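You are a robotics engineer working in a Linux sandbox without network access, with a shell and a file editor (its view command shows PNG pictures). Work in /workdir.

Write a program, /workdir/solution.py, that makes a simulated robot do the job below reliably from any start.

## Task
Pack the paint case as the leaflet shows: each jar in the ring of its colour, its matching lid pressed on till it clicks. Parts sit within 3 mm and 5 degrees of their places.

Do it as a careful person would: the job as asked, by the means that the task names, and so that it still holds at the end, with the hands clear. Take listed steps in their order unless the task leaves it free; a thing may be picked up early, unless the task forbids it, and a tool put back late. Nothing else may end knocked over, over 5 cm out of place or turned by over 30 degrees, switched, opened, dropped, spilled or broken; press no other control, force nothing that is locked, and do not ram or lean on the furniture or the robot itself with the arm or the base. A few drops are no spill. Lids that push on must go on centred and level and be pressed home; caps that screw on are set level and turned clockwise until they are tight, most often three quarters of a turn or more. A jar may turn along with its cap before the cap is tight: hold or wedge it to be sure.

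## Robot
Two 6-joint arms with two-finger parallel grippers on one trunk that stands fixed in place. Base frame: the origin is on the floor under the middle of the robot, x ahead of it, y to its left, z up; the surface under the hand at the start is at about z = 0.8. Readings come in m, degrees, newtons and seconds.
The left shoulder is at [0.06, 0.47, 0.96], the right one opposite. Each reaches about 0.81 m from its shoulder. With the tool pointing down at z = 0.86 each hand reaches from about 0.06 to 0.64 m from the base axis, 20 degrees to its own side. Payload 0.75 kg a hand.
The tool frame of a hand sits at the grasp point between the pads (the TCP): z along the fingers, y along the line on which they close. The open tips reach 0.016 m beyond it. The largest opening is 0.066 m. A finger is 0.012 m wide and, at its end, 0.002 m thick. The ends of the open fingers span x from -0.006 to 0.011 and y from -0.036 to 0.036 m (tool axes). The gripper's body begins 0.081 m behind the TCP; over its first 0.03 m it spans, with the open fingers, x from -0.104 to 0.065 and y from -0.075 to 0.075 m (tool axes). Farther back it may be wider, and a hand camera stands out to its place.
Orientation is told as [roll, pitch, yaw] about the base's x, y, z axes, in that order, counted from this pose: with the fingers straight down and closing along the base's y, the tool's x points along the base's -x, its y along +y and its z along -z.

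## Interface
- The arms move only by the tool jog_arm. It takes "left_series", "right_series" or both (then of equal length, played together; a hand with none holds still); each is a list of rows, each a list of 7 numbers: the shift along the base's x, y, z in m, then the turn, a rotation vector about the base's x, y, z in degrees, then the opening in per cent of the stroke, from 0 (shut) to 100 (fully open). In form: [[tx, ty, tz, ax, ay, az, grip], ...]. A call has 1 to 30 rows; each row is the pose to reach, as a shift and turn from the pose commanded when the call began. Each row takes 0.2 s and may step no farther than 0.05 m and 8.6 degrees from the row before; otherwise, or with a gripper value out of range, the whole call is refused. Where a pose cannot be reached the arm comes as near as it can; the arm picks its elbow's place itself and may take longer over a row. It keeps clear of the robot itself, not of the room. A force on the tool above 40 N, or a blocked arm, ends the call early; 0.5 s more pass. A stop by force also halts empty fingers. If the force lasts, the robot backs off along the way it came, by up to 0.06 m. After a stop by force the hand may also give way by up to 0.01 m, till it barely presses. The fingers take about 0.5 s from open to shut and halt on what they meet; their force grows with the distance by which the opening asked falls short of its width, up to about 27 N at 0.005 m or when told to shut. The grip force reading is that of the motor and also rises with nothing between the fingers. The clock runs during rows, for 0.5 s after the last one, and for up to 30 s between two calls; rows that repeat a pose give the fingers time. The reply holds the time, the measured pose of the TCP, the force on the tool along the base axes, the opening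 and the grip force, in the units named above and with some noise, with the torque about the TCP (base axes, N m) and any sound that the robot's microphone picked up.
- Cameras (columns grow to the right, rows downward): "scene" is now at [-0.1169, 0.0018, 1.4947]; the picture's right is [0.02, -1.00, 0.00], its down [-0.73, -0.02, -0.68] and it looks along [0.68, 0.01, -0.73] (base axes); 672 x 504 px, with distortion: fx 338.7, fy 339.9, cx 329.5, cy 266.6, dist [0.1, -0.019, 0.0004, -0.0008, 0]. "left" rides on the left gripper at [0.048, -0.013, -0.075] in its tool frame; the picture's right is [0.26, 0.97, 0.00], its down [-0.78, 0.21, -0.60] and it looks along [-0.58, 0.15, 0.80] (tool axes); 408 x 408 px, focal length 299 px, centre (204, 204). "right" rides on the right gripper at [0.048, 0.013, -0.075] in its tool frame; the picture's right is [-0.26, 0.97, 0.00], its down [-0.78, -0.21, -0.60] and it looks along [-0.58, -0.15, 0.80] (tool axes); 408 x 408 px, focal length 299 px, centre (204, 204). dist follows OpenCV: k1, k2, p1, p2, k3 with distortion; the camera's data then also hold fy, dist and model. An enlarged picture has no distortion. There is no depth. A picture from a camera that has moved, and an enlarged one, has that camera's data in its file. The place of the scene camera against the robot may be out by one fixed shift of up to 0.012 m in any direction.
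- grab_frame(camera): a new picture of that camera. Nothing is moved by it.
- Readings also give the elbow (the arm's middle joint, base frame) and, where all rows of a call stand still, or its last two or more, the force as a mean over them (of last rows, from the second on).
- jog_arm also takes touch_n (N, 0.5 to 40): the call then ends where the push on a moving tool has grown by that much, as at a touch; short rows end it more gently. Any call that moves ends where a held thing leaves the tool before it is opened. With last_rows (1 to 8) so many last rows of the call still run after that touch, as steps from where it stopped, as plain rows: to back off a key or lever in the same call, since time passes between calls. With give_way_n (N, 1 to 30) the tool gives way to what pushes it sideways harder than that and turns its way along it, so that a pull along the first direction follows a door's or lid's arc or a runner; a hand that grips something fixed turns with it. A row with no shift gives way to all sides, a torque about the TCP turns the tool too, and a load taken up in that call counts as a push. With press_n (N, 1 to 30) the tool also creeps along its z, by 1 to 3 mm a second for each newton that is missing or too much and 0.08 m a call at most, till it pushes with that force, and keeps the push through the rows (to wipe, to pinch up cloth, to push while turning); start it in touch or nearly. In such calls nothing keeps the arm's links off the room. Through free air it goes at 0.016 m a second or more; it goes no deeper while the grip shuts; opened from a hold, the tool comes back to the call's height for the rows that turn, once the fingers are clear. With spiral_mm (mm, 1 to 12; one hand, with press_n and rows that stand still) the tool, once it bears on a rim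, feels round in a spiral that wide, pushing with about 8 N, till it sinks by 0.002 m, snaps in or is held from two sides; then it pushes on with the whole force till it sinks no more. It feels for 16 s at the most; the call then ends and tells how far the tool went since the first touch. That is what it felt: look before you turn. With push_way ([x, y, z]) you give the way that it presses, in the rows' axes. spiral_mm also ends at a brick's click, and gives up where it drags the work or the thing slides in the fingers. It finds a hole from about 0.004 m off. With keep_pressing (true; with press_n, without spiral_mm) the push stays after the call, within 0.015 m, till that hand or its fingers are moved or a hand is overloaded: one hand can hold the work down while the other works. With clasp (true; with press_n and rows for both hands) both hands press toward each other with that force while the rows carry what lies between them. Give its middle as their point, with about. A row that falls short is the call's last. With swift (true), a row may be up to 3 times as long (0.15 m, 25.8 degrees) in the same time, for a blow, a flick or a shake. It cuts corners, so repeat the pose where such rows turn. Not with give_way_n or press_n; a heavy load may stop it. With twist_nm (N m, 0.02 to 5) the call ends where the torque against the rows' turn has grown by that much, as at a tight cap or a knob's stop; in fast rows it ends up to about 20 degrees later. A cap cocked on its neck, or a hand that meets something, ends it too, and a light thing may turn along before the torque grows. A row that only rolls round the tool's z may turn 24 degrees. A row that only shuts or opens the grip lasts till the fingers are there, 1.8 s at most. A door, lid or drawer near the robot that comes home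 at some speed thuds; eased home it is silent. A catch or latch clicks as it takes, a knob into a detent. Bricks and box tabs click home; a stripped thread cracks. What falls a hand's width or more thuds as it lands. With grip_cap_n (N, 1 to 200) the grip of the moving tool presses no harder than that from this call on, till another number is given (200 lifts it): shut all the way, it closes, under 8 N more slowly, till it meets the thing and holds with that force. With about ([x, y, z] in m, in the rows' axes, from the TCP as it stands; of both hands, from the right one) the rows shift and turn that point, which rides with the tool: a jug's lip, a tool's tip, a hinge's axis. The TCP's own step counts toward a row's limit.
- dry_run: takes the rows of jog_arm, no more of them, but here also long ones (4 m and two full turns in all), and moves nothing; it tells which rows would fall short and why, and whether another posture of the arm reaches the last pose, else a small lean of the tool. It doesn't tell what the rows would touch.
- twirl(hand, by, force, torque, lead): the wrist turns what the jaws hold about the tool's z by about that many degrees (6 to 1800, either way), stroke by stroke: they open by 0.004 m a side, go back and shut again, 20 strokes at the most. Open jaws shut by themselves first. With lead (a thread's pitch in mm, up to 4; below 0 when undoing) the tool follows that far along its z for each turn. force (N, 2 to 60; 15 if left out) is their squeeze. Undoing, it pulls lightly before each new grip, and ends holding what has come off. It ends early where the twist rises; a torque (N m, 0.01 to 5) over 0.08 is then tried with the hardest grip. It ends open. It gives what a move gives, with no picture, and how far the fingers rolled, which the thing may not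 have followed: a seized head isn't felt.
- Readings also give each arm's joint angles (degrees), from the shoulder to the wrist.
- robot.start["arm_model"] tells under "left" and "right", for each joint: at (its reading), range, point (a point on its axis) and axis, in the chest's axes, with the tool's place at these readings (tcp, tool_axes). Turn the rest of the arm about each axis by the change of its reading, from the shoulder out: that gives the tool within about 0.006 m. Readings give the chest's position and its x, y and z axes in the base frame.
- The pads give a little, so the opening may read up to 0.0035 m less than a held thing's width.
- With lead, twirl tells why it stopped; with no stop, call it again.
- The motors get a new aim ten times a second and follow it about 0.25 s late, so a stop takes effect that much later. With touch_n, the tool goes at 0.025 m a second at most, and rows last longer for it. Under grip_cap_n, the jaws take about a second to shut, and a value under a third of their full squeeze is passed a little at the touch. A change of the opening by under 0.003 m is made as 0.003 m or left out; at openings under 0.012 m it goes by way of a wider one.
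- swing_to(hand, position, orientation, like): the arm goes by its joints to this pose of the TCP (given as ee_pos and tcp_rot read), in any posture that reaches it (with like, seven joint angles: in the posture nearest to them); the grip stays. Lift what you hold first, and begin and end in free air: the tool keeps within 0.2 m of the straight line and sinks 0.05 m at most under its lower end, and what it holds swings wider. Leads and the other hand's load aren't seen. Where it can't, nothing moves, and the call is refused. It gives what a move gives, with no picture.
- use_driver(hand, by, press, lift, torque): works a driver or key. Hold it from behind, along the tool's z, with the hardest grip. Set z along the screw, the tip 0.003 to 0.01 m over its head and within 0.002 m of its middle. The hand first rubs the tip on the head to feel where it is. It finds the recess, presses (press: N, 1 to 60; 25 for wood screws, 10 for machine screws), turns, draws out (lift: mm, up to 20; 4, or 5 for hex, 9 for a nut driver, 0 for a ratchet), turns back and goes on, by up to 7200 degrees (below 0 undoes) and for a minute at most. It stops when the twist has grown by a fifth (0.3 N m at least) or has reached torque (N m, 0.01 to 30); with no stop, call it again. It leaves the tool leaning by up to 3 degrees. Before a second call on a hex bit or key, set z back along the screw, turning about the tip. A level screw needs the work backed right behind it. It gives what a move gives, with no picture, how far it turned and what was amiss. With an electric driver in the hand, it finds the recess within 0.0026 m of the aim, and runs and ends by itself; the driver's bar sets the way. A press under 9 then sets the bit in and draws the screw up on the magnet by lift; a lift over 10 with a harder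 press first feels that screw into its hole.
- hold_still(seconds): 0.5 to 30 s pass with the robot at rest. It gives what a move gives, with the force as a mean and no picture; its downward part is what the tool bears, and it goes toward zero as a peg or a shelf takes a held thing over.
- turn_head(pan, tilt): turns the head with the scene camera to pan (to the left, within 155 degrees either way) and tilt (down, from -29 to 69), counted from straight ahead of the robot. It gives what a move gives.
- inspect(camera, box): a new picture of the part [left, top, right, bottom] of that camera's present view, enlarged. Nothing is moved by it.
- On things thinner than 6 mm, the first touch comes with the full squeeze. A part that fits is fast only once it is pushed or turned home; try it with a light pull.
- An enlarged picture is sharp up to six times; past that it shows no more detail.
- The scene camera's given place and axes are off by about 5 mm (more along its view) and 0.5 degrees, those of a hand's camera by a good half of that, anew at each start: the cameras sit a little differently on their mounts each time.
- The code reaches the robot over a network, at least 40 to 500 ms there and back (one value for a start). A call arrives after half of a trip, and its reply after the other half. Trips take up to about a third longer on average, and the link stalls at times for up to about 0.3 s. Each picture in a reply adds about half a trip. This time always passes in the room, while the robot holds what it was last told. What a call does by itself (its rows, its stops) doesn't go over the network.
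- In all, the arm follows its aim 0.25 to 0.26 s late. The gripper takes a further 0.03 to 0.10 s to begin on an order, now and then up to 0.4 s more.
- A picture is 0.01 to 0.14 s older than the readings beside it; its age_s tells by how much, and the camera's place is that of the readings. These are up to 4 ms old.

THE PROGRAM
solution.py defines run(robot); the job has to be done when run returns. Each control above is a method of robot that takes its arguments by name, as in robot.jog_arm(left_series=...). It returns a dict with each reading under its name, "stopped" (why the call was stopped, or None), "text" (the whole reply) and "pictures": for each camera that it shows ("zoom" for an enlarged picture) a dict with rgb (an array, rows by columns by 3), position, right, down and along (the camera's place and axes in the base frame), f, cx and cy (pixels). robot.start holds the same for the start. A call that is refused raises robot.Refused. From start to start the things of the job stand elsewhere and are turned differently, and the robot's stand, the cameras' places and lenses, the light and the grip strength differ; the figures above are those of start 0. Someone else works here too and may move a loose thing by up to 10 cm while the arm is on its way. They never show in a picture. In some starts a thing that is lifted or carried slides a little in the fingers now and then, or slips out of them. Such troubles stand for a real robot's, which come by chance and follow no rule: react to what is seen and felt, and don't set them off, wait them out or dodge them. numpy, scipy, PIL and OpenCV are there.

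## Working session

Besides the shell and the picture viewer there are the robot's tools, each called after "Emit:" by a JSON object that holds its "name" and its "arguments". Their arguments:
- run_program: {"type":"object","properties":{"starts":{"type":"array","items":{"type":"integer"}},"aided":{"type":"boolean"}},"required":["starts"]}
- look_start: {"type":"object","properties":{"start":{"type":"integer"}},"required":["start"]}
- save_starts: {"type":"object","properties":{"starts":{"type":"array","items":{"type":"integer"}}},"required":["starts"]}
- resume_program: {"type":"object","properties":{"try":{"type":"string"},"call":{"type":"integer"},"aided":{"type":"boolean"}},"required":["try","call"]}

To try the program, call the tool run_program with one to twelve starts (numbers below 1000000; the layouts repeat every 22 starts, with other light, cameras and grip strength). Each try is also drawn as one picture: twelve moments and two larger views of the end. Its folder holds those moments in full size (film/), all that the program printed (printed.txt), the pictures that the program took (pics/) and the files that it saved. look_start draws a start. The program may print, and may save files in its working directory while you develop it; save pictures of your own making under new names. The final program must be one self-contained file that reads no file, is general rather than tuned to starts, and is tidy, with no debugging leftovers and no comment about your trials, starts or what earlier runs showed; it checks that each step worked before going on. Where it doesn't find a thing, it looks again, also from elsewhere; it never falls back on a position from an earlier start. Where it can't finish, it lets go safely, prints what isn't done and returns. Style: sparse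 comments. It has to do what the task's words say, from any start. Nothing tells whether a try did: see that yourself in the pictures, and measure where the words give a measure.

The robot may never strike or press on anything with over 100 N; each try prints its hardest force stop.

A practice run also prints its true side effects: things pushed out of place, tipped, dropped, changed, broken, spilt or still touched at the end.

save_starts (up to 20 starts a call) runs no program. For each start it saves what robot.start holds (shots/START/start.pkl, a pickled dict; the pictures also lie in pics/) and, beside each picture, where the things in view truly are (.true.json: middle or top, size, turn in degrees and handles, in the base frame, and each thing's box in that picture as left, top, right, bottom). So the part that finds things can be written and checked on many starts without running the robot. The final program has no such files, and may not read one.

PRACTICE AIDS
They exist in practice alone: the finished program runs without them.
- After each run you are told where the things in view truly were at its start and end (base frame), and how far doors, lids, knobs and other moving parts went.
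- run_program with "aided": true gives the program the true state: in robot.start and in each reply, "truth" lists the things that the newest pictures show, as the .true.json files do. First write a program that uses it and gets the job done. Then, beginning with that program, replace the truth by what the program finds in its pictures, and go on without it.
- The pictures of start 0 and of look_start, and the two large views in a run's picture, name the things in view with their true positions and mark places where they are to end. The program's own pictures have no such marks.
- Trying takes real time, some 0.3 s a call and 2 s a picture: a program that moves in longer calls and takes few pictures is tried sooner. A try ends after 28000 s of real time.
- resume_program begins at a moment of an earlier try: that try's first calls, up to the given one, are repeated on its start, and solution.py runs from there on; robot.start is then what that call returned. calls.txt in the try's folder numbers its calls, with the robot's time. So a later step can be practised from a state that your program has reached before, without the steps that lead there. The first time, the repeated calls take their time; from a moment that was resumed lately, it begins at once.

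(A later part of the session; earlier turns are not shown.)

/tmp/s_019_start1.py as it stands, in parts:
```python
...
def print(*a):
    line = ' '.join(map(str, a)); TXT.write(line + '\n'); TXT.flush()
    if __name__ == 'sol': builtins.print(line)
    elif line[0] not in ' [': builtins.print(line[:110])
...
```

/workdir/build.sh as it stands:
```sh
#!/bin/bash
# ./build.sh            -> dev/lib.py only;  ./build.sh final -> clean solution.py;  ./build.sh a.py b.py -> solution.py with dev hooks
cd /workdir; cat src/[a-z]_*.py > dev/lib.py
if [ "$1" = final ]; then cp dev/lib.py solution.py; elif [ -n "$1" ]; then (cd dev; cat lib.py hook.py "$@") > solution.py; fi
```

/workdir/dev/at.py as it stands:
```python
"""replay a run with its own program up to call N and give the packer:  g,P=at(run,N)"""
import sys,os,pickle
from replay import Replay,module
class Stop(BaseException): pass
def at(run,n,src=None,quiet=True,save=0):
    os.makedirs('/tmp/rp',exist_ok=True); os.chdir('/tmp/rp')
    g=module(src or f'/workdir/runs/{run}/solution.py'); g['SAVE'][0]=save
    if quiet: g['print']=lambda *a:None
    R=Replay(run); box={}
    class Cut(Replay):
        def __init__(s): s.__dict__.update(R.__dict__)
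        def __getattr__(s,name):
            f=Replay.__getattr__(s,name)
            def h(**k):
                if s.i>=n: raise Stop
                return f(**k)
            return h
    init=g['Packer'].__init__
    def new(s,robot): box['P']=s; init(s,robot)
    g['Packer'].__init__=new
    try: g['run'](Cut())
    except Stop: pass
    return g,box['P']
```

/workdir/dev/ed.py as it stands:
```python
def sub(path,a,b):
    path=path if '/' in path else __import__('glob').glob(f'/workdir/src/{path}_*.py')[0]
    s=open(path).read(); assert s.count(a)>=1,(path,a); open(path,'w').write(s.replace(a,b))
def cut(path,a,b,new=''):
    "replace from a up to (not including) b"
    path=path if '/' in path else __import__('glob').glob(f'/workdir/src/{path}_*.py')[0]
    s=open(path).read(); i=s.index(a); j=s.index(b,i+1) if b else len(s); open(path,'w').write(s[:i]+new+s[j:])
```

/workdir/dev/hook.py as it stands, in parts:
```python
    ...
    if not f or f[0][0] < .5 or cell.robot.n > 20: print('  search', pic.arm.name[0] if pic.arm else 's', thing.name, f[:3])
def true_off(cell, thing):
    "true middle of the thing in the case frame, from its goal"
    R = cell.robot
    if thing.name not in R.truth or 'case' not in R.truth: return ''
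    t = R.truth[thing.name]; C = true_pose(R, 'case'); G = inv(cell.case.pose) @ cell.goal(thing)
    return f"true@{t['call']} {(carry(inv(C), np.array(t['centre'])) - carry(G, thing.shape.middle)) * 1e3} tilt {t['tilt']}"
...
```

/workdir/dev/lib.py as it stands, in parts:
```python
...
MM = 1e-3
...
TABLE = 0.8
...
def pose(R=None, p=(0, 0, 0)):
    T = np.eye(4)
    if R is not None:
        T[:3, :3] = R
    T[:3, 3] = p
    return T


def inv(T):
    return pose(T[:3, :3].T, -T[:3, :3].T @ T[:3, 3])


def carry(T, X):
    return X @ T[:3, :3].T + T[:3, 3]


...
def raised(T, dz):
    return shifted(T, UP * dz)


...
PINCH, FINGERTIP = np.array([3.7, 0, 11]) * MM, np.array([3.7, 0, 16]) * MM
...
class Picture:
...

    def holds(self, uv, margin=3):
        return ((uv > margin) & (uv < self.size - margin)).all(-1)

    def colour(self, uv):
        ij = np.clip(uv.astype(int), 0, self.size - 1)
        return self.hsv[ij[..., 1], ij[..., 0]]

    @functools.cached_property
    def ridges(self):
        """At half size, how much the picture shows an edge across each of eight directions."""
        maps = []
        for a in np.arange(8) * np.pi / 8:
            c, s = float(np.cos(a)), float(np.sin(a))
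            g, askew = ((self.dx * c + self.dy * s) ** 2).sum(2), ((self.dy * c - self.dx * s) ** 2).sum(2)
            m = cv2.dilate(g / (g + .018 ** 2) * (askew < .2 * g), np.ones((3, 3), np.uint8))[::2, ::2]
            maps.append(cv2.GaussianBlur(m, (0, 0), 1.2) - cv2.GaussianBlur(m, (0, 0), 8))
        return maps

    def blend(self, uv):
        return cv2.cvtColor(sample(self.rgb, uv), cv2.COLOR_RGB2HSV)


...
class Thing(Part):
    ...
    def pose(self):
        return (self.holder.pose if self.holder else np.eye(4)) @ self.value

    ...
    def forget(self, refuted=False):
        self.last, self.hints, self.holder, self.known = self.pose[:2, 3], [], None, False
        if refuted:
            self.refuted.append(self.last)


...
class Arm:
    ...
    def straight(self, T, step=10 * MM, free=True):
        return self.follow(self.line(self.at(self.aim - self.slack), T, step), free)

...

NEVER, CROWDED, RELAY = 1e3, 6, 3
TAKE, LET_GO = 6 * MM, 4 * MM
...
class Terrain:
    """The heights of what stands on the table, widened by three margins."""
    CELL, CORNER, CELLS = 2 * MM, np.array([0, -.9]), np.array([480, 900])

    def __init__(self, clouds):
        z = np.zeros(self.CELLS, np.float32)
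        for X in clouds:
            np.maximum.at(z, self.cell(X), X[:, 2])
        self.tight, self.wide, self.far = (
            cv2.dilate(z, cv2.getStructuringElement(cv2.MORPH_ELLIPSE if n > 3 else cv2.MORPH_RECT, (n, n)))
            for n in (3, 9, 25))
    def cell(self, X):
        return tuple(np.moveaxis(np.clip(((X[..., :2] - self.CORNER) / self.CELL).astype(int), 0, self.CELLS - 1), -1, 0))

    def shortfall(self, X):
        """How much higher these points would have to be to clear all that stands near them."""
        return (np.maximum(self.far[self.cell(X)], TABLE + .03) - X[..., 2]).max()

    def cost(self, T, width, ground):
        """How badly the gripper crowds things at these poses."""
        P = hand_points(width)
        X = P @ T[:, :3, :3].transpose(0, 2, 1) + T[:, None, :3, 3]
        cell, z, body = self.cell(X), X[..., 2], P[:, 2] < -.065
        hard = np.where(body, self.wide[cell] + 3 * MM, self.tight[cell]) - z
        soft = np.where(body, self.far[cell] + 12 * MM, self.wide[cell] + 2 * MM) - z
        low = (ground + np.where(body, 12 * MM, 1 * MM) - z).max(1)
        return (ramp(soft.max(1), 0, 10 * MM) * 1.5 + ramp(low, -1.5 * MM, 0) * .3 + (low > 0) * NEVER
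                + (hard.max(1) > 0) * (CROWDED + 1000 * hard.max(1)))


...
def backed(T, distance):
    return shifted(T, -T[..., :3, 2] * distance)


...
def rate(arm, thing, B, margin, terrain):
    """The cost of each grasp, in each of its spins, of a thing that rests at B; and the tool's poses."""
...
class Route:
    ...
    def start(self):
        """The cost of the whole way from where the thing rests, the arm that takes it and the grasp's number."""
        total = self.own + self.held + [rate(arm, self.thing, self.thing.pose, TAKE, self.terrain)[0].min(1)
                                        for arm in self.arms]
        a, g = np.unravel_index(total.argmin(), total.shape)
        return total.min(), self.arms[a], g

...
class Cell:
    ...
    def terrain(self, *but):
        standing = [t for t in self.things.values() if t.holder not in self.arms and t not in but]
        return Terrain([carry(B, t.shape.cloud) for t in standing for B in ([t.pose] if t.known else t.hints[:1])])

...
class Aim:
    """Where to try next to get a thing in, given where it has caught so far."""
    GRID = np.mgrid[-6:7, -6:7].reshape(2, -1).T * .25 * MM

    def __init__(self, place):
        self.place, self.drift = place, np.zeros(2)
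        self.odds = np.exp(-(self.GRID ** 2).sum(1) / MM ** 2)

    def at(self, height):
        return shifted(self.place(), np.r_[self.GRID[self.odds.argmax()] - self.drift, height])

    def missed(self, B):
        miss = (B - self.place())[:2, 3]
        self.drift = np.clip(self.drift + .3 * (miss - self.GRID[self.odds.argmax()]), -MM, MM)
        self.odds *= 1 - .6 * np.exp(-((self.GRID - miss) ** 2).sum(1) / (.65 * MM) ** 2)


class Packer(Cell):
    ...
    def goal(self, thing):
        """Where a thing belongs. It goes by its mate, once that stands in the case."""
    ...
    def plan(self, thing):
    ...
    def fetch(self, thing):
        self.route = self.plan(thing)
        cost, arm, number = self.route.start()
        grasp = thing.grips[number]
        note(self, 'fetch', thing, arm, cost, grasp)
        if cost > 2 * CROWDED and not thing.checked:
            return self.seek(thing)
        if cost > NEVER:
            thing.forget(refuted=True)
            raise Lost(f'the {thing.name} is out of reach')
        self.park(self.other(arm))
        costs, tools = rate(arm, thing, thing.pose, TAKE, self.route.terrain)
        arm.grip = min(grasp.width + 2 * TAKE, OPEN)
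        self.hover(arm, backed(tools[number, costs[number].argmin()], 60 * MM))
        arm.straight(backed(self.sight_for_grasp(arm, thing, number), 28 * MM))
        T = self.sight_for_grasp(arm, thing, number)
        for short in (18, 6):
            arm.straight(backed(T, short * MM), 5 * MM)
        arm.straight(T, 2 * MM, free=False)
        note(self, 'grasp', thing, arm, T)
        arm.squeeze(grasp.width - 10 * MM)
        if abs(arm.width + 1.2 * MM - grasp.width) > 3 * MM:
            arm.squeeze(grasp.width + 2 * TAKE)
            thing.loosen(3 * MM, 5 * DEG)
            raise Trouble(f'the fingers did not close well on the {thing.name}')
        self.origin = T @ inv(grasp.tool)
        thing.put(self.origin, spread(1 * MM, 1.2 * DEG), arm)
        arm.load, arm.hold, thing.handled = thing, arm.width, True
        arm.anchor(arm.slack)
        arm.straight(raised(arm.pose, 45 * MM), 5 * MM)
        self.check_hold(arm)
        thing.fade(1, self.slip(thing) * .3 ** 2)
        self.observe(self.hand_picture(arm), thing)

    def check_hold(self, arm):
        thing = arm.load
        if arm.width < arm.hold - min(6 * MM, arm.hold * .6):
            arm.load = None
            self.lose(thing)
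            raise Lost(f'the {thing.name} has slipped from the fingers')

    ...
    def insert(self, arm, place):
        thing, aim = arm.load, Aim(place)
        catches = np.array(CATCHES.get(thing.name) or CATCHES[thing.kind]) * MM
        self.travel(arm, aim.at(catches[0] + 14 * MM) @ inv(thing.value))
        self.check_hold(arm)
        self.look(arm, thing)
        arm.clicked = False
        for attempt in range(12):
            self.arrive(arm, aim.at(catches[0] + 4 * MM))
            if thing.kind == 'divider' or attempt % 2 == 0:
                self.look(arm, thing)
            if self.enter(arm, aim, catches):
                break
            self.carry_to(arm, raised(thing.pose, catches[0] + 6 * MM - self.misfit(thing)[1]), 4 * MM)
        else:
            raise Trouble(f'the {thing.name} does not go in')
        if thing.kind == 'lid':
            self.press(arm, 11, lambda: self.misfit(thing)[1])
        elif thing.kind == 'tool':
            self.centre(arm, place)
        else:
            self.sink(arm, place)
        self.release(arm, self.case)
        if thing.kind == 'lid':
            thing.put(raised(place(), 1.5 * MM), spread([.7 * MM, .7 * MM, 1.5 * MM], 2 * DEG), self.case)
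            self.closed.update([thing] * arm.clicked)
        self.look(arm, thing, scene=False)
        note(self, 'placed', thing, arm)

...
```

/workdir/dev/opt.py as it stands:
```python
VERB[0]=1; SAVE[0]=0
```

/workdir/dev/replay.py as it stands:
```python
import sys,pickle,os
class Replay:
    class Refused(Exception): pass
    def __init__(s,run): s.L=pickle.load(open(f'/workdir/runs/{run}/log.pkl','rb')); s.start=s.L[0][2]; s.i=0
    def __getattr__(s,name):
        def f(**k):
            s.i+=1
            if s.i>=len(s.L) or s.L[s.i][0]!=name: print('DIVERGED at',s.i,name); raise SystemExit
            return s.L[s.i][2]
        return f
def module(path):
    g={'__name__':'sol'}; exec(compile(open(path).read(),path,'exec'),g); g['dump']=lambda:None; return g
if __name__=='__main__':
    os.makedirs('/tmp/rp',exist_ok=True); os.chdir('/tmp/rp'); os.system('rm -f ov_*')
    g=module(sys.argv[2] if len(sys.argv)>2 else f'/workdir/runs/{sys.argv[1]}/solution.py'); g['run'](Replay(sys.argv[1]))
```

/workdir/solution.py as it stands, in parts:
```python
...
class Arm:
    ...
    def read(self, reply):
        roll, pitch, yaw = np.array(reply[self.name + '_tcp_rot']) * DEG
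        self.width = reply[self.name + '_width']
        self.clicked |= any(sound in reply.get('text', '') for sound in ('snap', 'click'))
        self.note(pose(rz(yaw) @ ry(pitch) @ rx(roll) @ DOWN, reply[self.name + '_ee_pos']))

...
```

View /tmp/m.jpg

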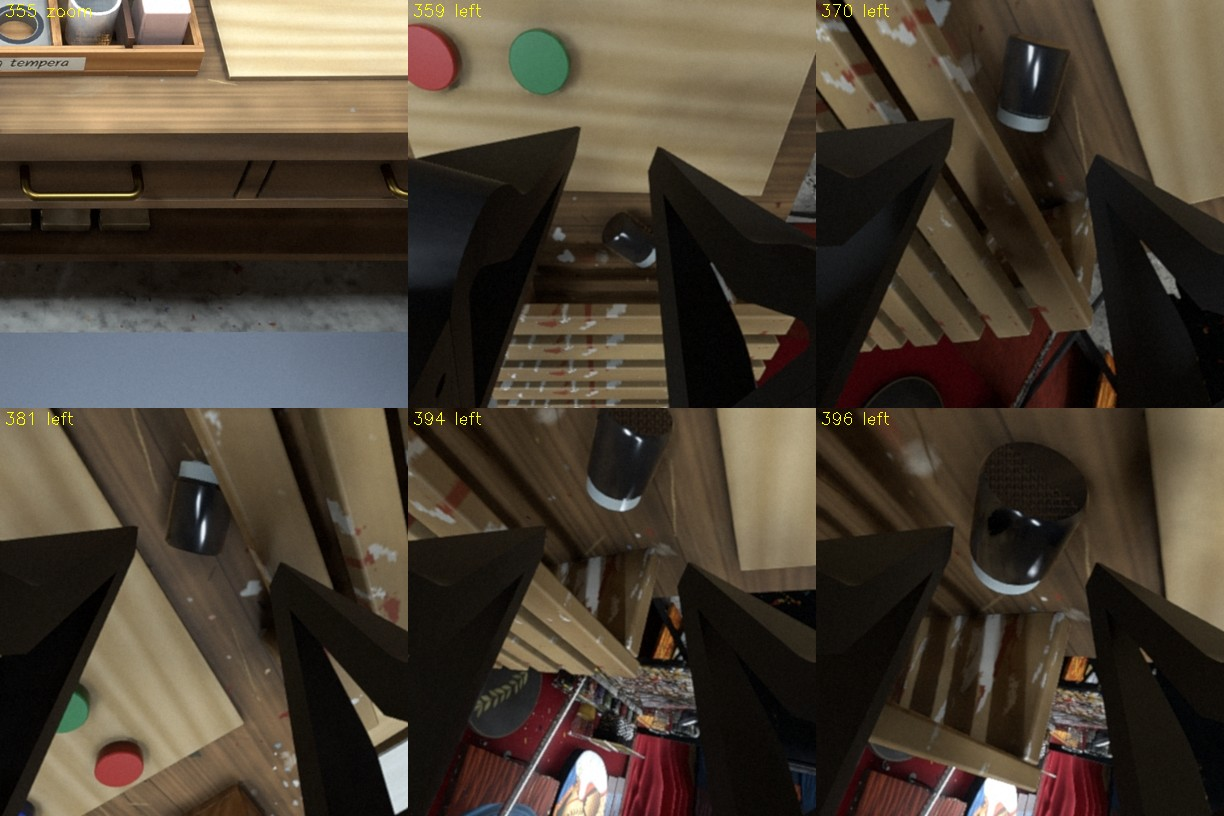

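```bash
cd /workdir/dev; awk -F'[][]' '$2>=428 && $2<=570' ../runs/022_start4/log.txt | grep -E "ready|peck|placed|deliver|grasp|LOST|sunk" | cut -c1-110 | sed -n '1,60p'; cat > tb.py <<'EOF'
"""tb.py RUN lo hi name : belief against truth at each picture (case frame, from goal)"""
import sys; from at import *
run,lo,hi,name=sys.argv[1],int(sys.argv[2]),int(sys.argv[3]),sys.argv[4].replace('_',' ')
import at as A
m=A.module
def mod(src):
    g=m(src); old=g['Cell'].observe
    def obs(s,pic,*th):
        v=old(s,pic,*th); R=s.robot; t=s.things[name]
        if lo<=R.n<=hi and t in th and name in R.truth:
            G=g['inv'](s.case.pose)@s.goal(t); E=g['inv'](s.case.pose)@t.pose
            print(R.n,pic.arm.name if pic.arm else 'scene',v,'belief',((g['carry'](E,t.shape.middle)-g['carry'](G,t.shape.middle))*1e3).round(1),(E[:2,2]/g['DEG']).round(1),g['true_off'](s,t))
        return v
    g['Cell'].observe=obs; return g
A.module=mod
A.at(run,hi+1,save=len(sys.argv)>5)
EOF
time python3 tb.py 022_start4 428 570 black_jar 1
```

```text
  [428] grasp black jar [ 0.5   0.78  0.47 -0.01 -0.14  0.26] lean 37 z 0.8245
  [431] deliver black jar cost 3.5 stop 0 w 34.5 
  [439] ready black jar [-0.54 -1.06 16.72  0.1   0.23  0.  ] lean 55
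  [440] peck black jar 16 STUCK [ 1.01  0.   15.76  0.25 -0.04  0.  ]
  [443] ready black jar [ 0.15  0.55 18.52 -0.07  0.28  0.  ] lean 54
  [444] peck black jar 16 STUCK [-0.49  0.97 14.74  0.2   0.16  0.  ]
  [449] ready black jar [ 0.57 -0.15 19.36  0.01 -0.33  0.  ] lean 55
  [450] peck black jar 16 STUCK [ 0.64  1.08 15.3   0.51 -0.37  0.  ]
  [453] ready black jar [ 0.77 -0.96 16.12  0.64  0.14  0.  ] lean 55
  [454] peck black jar 16 STUCK [ 0.82 -0.88 15.92 -0.12 -0.54  0.  ]
  [459] ready black jar [-0.67 -0.33 16.23  0.02 -0.09  0.  ] lean 55
  [460] peck black jar 16 STUCK [-0.48 -0.09 16.24  0.09 -0.22  0.  ]
  [463] ready black jar [ 0.54  0.47 21.8   0.14 -0.1   0.  ] lean 56
  [464] peck black jar 16 STUCK [-0.44  0.41 14.86  0.31 -0.2   0.  ]
  [469] ready black jar [ 0.64 -0.65 22.65  0.12 -0.3   0.  ] lean 55
  [471] peck black jar 16 STUCK [ 1.59  0.06 16.14  0.23 -0.26  0.  ]
  [474] ready black jar [-0.13 -0.92 18.72  0.03  0.14  0.  ] lean 55
  [475] peck black jar 16 STUCK [ 1.12  0.03 15.86  0.36 -0.17  0.  ]
  [480] ready black jar [-0.82 -0.79 18.33  0.18 -0.21  0.  ] lean 55
  [481] peck black jar 16 STUCK [-1.22 -0.62 15.64  0.33 -0.    0.  ]
  [484] ready black jar [-1.03  1.38 20.65  0.08  0.12  0.  ] lean 55
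  [485] peck black jar 16 STUCK [-0.54  0.24 15.85  0.27  0.08  0.  ]
  [490] ready black jar [ 1.39 -2.37 21.14  0.22 -0.06  0.  ] lean 55
  [491] peck black jar 16 STUCK [ 0.72 -1.66 15.62  0.3  -0.14  0.  ]
  [494] ready black jar [-0.25 -0.64 19.11  0.07  0.16  0.  ] lean 55
  [495] peck black jar 16 STUCK [-0.12  0.05 15.72  0.29  0.23  0.  ]
  [497] deliver black jar cost 3.0 stop 0 w 34.5 
  [504] ready black jar [-0.29  1.29 19.39 -0.06 -0.06  0.  ] lean 56
  [505] peck black jar 16 ok [-0.74  0.92 13.66  0.08 -0.19  0.  ]
  [508] sunk black jar [-0.3   1.6   0.88  0.24 -0.02  0.  ] true@508 [-1. -1.  2.] tilt 3
  [511] placed black jar [-0.34 -0.08 -0.15 -0.35 -0.18  0.  ] true@511 [-1. -0. -0.] tilt 0
  [519] grasp yellow lid [-0.62  0.95  1.04 -0.06 -0.29  0.04] lean 40 z 0.8063
  [522] deliver yellow lid cost 0.9 stop 0 w 37.0 
  [530] ready yellow lid [ 1.34  1.21 14.66  0.2  -0.11  0.  ] lean 38
  [531] peck yellow lid 9 STUCK [ 0.98  0.47  7.76  0.32 -0.27  0.  ]
  [534] ready yellow lid [-1.72 -1.39 10.36 -0.37  0.08  0.  ] lean 37
  [535] peck yellow lid 9 STUCK [-1.1   0.26  9.14  0.43  0.21  0.  ]
  [540] ready yellow lid [ 0.06 -0.   12.42  0.17  0.06  0.  ] lean 39
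  [541] peck yellow lid 9 STUCK [-0.08  0.76  8.13  0.11 -0.    0.  ]
  [544] ready yellow lid [-0.04 -0.99 10.49 -0.07 -0.15  0.  ] lean 39
  [545] peck yellow lid 9 STUCK [-0.47 -0.38  9.11  0.29  0.02  0.  ]
  [550] ready yellow lid [ 1.31 -0.13 13.94  0.07 -0.02  0.  ] lean 42
  [551] peck yellow lid 9 STUCK [ 0.58 -0.42  8.02  0.01 -0.07  0.  ]
  [554] ready yellow lid [ 0.48 -0.04 13.52  0.01 -0.08  0.  ] lean 42
  [555] peck yellow lid 9 STUCK [ 0.22  0.6   8.03 -0.11 -0.07  0.  ]
  [560] ready yellow lid [ 0.04 -1.79 12.56 -0.23  0.1   0.  ] lean 42
  [561] peck yellow lid 9 ok [ 0.04 -0.75  4.94 -0.17  0.02  0.  ]
  [568] placed yellow lid [-0.44 -0.17  0.68  0.36 -0.42  0.  ] true@568 [-0.41  0.32 -0.3 ] tilt 0
431 left [True] belief [-476.2   30.3   34.9] [-40.4  40.6] true@431 [-474.   31.   37.] tilt 90
434 left [True, True] belief [-3.   2.  20.8] [1.7 1. ] true@434 [-3. -1. 22.] tilt 2
435 scene [True, None] belief [-3.   2.  20.8] [1.7 1. ] true@435 [-3. -1. 21.] tilt 2
437 left [True, True] belief [-0.4  0.8 18.8] [-0.3  0.2] true@437 [ 0. -3. 20.] tilt 2
438 scene [True, None] belief [-0.4  0.8 18.8] [-0.3  0.2] true@438 [ 0. -3. 19.] tilt 2
447 left [True, True] belief [-3.4 -0.4 16.3] [0.6 0.3] true@447 [-3. -4. 17.] tilt 2
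448 scene [True, None] belief [-3.4 -0.4 16.3] [0.6 0.3] true@448 [-3. -4. 17.] tilt 2
457 left [True, True] belief [-0.6 -1.  20. ] [0.1 1.3] true@457 [ 0. -4. 21.] tilt 2
458 scene [True, None] belief [-0.6 -1.  20. ] [0.1 1.3] true@458 [ 0. -4. 21.] tilt 2
467 left [True, True] belief [-1.1 -1.8 16.3] [ 0.1 -0.1] true@467 [-1. -5. 17.] tilt 3
468 scene [True, None] belief [-1.1 -1.8 16.3] [ 0.1 -0.1] true@468 [-1. -5. 17.] tilt 3
478 left [True, True] belief [-1.3 -1.5 16.8] [-0.1  0.2] true@478 [-1. -5. 17.] tilt 2
479 scene [True, None] belief [-1.3 -1.5 16.8] [-0.1  0.2] true@479 [-1. -5. 17.] tilt 2
488 left [True, True] belief [ 0.9 -0.4 20.6] [-0.3 -0.2] true@488 [ 1. -4. 21.] tilt 2
489 scene [True, None] belief [ 0.9 -0.4 20.6] [-0.3 -0.2] true@489 [ 1. -4. 21.] tilt 2
499 left [True, True] belief [-1.5 -2.7 38. ] [-0.6 -0.1] true@499 [-2. -6. 39.] tilt 2
500 scene [True, None] belief [-1.5 -2.7 38. ] [-0.6 -0.1] true@500 [-2. -6. 38.] tilt 2
502 left [True, True] belief [ 0.6 -0.1 18.8] [0.4 0.6] true@502 [ 0. -3. 20.] tilt 2
503 scene [True, None] belief [ 0.6 -0.1 18.8] [0.4 0.6] true@503 [ 0. -3. 20.] tilt 2
511 left [True, True] belief [-0.4  0.1 -0.1] [-0.2  0.3] true@511 [-1. -0. -0.] tilt 0
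real	1m26.429s
user	1m41.172s
sys	0m1.009s
```

```bash
cd /workdir/dev; grep -E "^   \[(43[4-8]|44[78]|49[9]|50[0-3])\]" /tmp/rp/log.txt | head; python3 - <<'EOF'
import cv2,numpy as np
a=cv2.imread('/tmp/rp/ov_0437.jpg'); b=cv2.imread('/tmp/rp/ov_0438.jpg'); b=cv2.resize(b,(int(b.shape[1]*816/b.shape[0]),816))
cv2.imwrite('/tmp/m.jpg',np.hstack([a,b[:,100:900]]))
EOF
```

```text
(no output)
```

View /tmp/m.jpg

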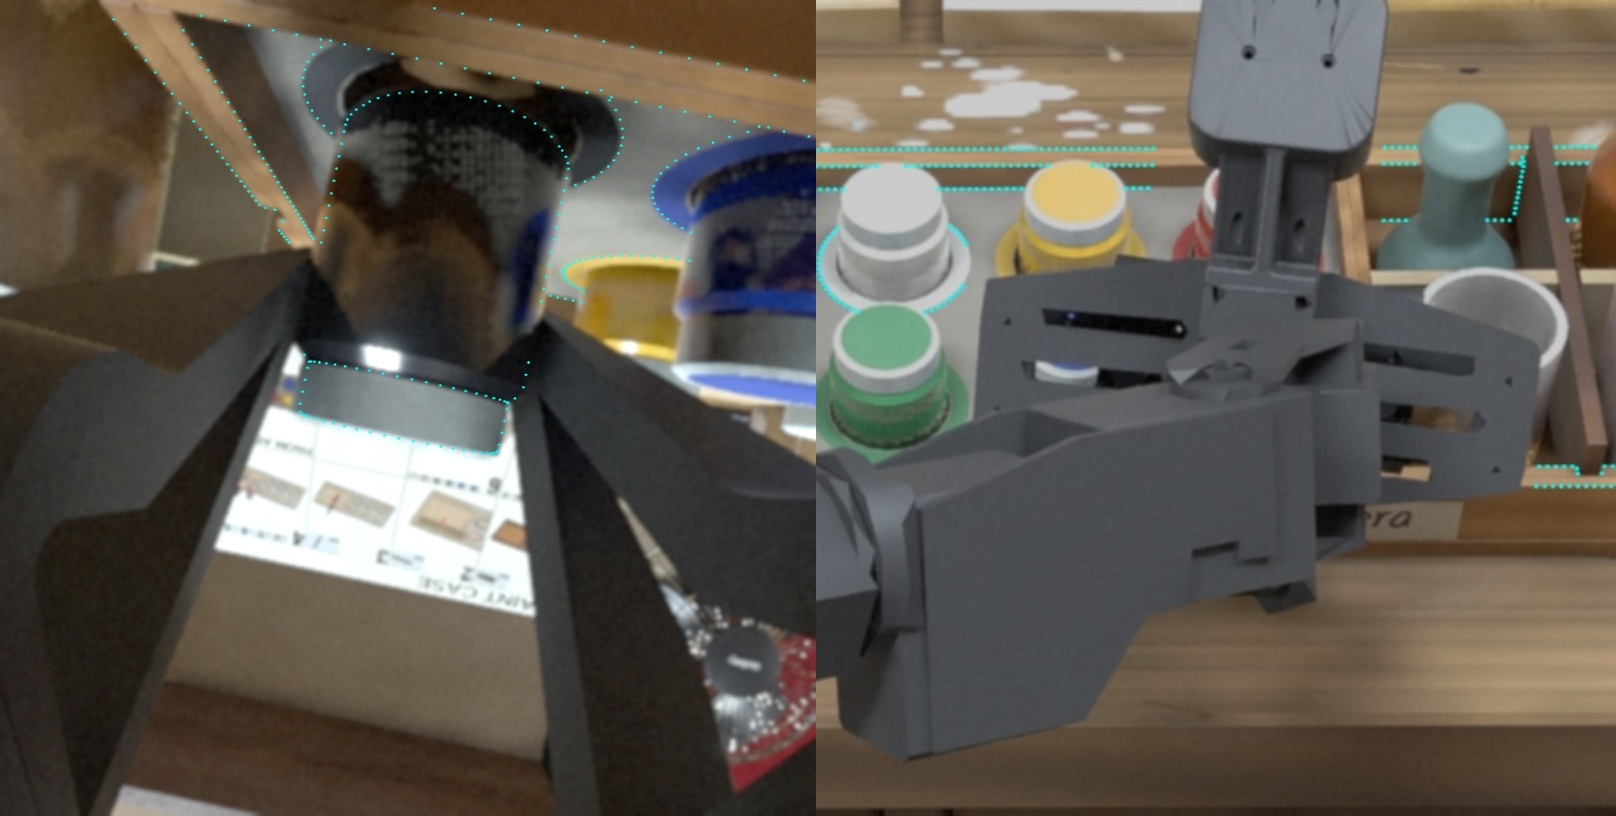

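```bash
cd /workdir/dev; cat > t32.py <<'EOF'
import numpy as np
rng=np.random.default_rng(0)
def trial(sb,rc,n,w,wide,k,p,aniso=1):
    G=np.mgrid[-n:n+1,-n:n+1].reshape(2,-1).T*.25; r2=(G**2).sum(1); odds=np.exp(-r2)+w*np.exp(-r2/wide**2)
    b=rng.normal(0,sb,2)*[1,1/aniso]
    for i in range(40):
        x=G[odds.argmax()]+rng.normal(0,.8,2)
        if np.hypot(*(x-b))<rc: return i+1
        odds*=1-p*np.exp(-((G-x)**2).sum(1)/k**2)
    return 40
for rc in (.8,1.2,1.6):
  print('rc',rc)
  for cfg in ((6,0,1,.65,.6),(16,.15,2.5,.65,.6),(16,.15,2.5,1.0,.8),(16,.15,2.5,1.4,.8),(16,.3,2.5,1.4,.9),(16,.3,2.5,1.8,.8)):
    out=[]
    for sb in (.5,1,2):
        t=np.array([trial(sb,rc,*cfg,1.5) for _ in range(400)]); out.append(f'{t.mean():4.1f} {(t>12).mean():.2f} {(t>=40).mean():.2f}')
    print('  ',cfg,' | '.join(out))
EOF
python3 t32.py
```

```text
rc 0.8
   (6, 0, 1, 0.65, 0.6)  3.1 0.01 0.00 |  7.9 0.17 0.05 | 20.9 0.54 0.36
   (16, 0.15, 2.5, 0.65, 0.6)  3.3 0.01 0.00 |  6.8 0.14 0.01 | 20.1 0.55 0.29
   (16, 0.15, 2.5, 1.0, 0.8)  3.1 0.01 0.00 |  5.8 0.12 0.01 | 16.2 0.48 0.15
   (16, 0.15, 2.5, 1.4, 0.8)  4.0 0.05 0.01 |  7.7 0.16 0.07 | 15.8 0.47 0.15
   (16, 0.3, 2.5, 1.4, 0.9)  5.3 0.10 0.04 |  9.0 0.20 0.08 | 16.6 0.47 0.18
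   (16, 0.3, 2.5, 1.8, 0.8)  7.3 0.15 0.07 | 11.4 0.29 0.14 | 17.8 0.49 0.24
rc 1.2
   (6, 0, 1, 0.65, 0.6)  1.7 0.00 0.00 |  3.4 0.04 0.01 | 16.1 0.43 0.25
   (16, 0.15, 2.5, 0.65, 0.6)  1.7 0.00 0.00 |  3.6 0.06 0.01 | 13.9 0.36 0.19
   (16, 0.15, 2.5, 1.0, 0.8)  1.8 0.00 0.00 |  3.0 0.03 0.00 | 11.2 0.34 0.07
   (16, 0.15, 2.5, 1.4, 0.8)  1.8 0.00 0.00 |  2.8 0.01 0.00 |  8.3 0.20 0.04
   (16, 0.3, 2.5, 1.4, 0.9)  1.7 0.00 0.00 |  2.7 0.02 0.00 |  8.4 0.22 0.03
   (16, 0.3, 2.5, 1.8, 0.8)  1.7 0.00 0.00 |  2.7 0.02 0.00 |  8.1 0.20 0.03
rc 1.6
   (6, 0, 1, 0.65, 0.6)  1.3 0.00 0.00 |  2.1 0.01 0.00 | 10.0 0.25 0.12
   (16, 0.15, 2.5, 0.65, 0.6)  1.2 0.00 0.00 |  2.1 0.02 0.00 | 10.4 0.26 0.12
   (16, 0.15, 2.5, 1.0, 0.8)  1.3 0.00 0.00 |  1.7 0.00 0.00 |  7.2 0.19 0.03
   (16, 0.15, 2.5, 1.4, 0.8)  1.2 0.00 0.00 |  1.8 0.00 0.00 |  5.7 0.12 0.01
   (16, 0.3, 2.5, 1.4, 0.9)  1.3 0.00 0.00 |  1.8 0.00 0.00 |  5.5 0.10 0.01
   (16, 0.3, 2.5, 1.8, 0.8)  1.3 0.00 0.00 |  1.7 0.00 0.00 |  5.1 0.12 0.00
```

```bash
cd /workdir/dev && cat > /tmp/e6.py <<'EOF'
import sys; sys.path.insert(0,'/workdir/dev')
from ed import *
cut('j',"    GRID = np.mgrid[-6:7","    def at(self, height)",'''    GRID = np.mgrid[-16:17, -16:17].reshape(2, -1).T * .25 * MM

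    def __init__(self, place, play):
        self.place, self.play, self.drift = place, play, np.zeros(2)
        away = np.hypot(*self.GRID.T) / MM
        self.odds = np.exp(-away ** 2) + .15 * np.exp(-(away / 2.5) ** 2)

''')
sub('j',"self.odds *= 1 - .6 * np.exp(-((self.GRID - miss) ** 2).sum(1) / (.65 * MM) ** 2)","self.odds *= 1 - .8 * np.exp(-((self.GRID - miss) ** 2).sum(1) / self.play ** 2)")
sub('j',"        thing, aim = arm.load, Aim(place)\n","        thing = arm.load\n        aim = Aim(place, (.9 if thing.kind == 'divider' else 1.3) * MM)\n")
sub('j',"for attempt in range(12):","for attempt in range(16):")
sub('h',"""    def shortfall(self, X):""",'''    @functools.cached_property
    def depth(self):
        """For each layer of height, how far sideways a cell lies inside what stands there."""
        return np.array([cv2.distanceTransform((self.wide > TABLE + k * self.LAYER).astype(np.uint8), cv2.DIST_L2, 3)
                         for k in range(8)]) * self.CELL

    def shortfall(self, X):''')
sub('h',"    CELL, CORNER, CELLS = 2 * MM, np.array([0, -.9]), np.array([480, 900])","    CELL, LAYER, CORNER, CELLS = 2 * MM, 15 * MM, np.array([0, -.9]), np.array([480, 900])")
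sub('h',"""        soft = np.where(""","""        layer = np.clip((z - TABLE) / self.LAYER, 0, 7).astype(int)
        hard = np.minimum(hard, self.depth[(layer, *cell)] - 5 * MM * ~body)
        soft = np.where(""")
sub('h',"NEVER, CROWDED, RELAY = 1e3, 6, 3","NEVER, BLOCKED, CROWDED, RELAY = 1e3, 50, 6, 3")
sub('j',"""        if cost > NEVER:
            thing.forget(refuted=True)""","""        if cost > BLOCKED:
            thing.forget(refuted=True)""")
sub('j',"""        self.origin = T @ inv(grasp.tool)
""","""        self.origin = T @ inv(grasp.tool)
        overhung = not thing.holder and self.route.terrain.far[self.route.terrain.cell(T[:3, 3])] > TABLE + .098
""")
sub('j',"        arm.straight(raised(arm.pose, 45 * MM), 5 * MM)\n","        arm.straight(raised(backed(arm.pose, 30 * MM), 15 * MM) if overhung else raised(arm.pose, 45 * MM), 5 * MM)\n")
EOF
python3 /tmp/e6.py; cd ..; ./build.sh opt.py; cd dev; cat > t33.py <<'EOF'
from at import *
import lib
g,P=at('022_start4',379)
globals().update({k:v for k,v in g.items() if k not in ('print','__name__')})
th=P.things['black jar']; print(th.pose[:3,2:].T,carry(inv(P.things['rack'].pose),th.pose[:3,3]),P.things['rack'].pose[:3,3])
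g['Terrain']=lib.Terrain
import time; t=time.time()
r=P.plan(th); cost,arm,n=r.start(); print(cost,arm.name,time.time()-t)
costs,tools=rate(arm,th,th.pose,TAKE,r.terrain)
for i in np.argsort(costs.min(1))[:8]: T=tools[i,costs[i].argmin()]; print(round(costs[i].min(),1),round(r.held[0][i],1),T[:3,2],T[:3,1],carry(th.grips[i].tool,PINCH))
EOF
python3 t33.py
```

```text
[[0.67 0.73 0.12]
 [0.67 0.31 0.82]] [ 0.01 -0.11  0.01] [0.78 0.31 0.8 ]Traceback (most recent call last):
  File "/workdir/dev/t33.py", line 8, in <module>
    r=P.plan(th); cost,arm,n=r.start(); print(cost,arm.name,time.time()-t)
  File "/workdir/runs/022_start4/solution.py", line 1636, in plan
    self.map = self.panorama()
               ~~~~~~~~~~~~~^^
  File "/workdir/runs/022_start4/solution.py", line 1393, in panorama
    return self.picture([self.zoom(np.array([[us[i] - 4, vs[k] - 4], [us[i + 1] + 4, vs[k + 1] + 4]]))
                         ~~~~~~~~~^^^^^^^^^^^^^^^^^^^^^^^^^^^^^^^^^^^^^^^^^^^^^^^^^^^^^^^^^^^^^^^^^^^^
  File "/workdir/runs/022_start4/solution.py", line 1249, in zoom
    return self.robot.inspect(camera='scene', box=np.r_[middle - half, middle + half].tolist())['pictures']['zoom']
           ~~~~~~~~~~~~~~~~~~^^^^^^^^^^^^^^^^^^^^^^^^^^^^^^^^^^^^^^^^^^^^^^^^^^^^^^^^^^^^^^^^^^
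  File "/workdir/runs/022_start4/solution.py", line 2032, in f
    r = getattr(s.robot, name)(**k); s.n += 1; s.keep(name, k, r); return r
  File "/workdir/dev/at.py", line 15, in h
    if s.i>=n: raise Stop
               ^^^^^^^^^^
at.Stop
```

```bash
cd /workdir/dev && sed -i 's/^import time; t=time.time()/P.panorama=lambda:P.map\nimport time; t=time.time()/' t33.py && python3 t33.py
```

```text
[[0.67 0.73 0.12]
 [0.67 0.31 0.82]] [ 0.01 -0.11  0.01] [0.78 0.31 0.8 ]
41.68239229796408 left 3.201279878616333
32.1 7.7 [ 0.45  0.25 -0.86] [ 0.71 -0.68  0.17] [0.   0.   0.01]
34.1 7.8 [ 0.45  0.25 -0.86] [-0.71  0.68 -0.17] [0.   0.   0.01]
34.7 7.7 [ 0.45  0.25 -0.86] [ 0.71 -0.68  0.17] [0.   0.   0.03]
34.9 7.6 [ 0.32  0.1  -0.94] [ 0.71 -0.68  0.17] [0.   0.   0.01]
35.0 7.6 [ 0.32  0.1  -0.94] [-0.71  0.68 -0.17] [0.   0.   0.01]
38.4 7.5 [ 0.21 -0.03 -0.98] [ 0.71 -0.68  0.17] [0.   0.   0.01]
42.4 7.8 [ 0.45  0.25 -0.86] [-0.71  0.68 -0.17] [0.   0.   0.03]
43.7 7.6 [ 0.32  0.1  -0.94] [ 0.71 -0.68  0.17] [0.   0.   0.03]
```

```bash
cd /workdir && sed -i 's/1e3, 50, 6, 3/1e3, 70, 6, 3/' src/h_plan.py && ./build.sh opt.py && python3 -c "import ast;ast.parse(open('solution.py').read())"
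```

```text
(no output)
```

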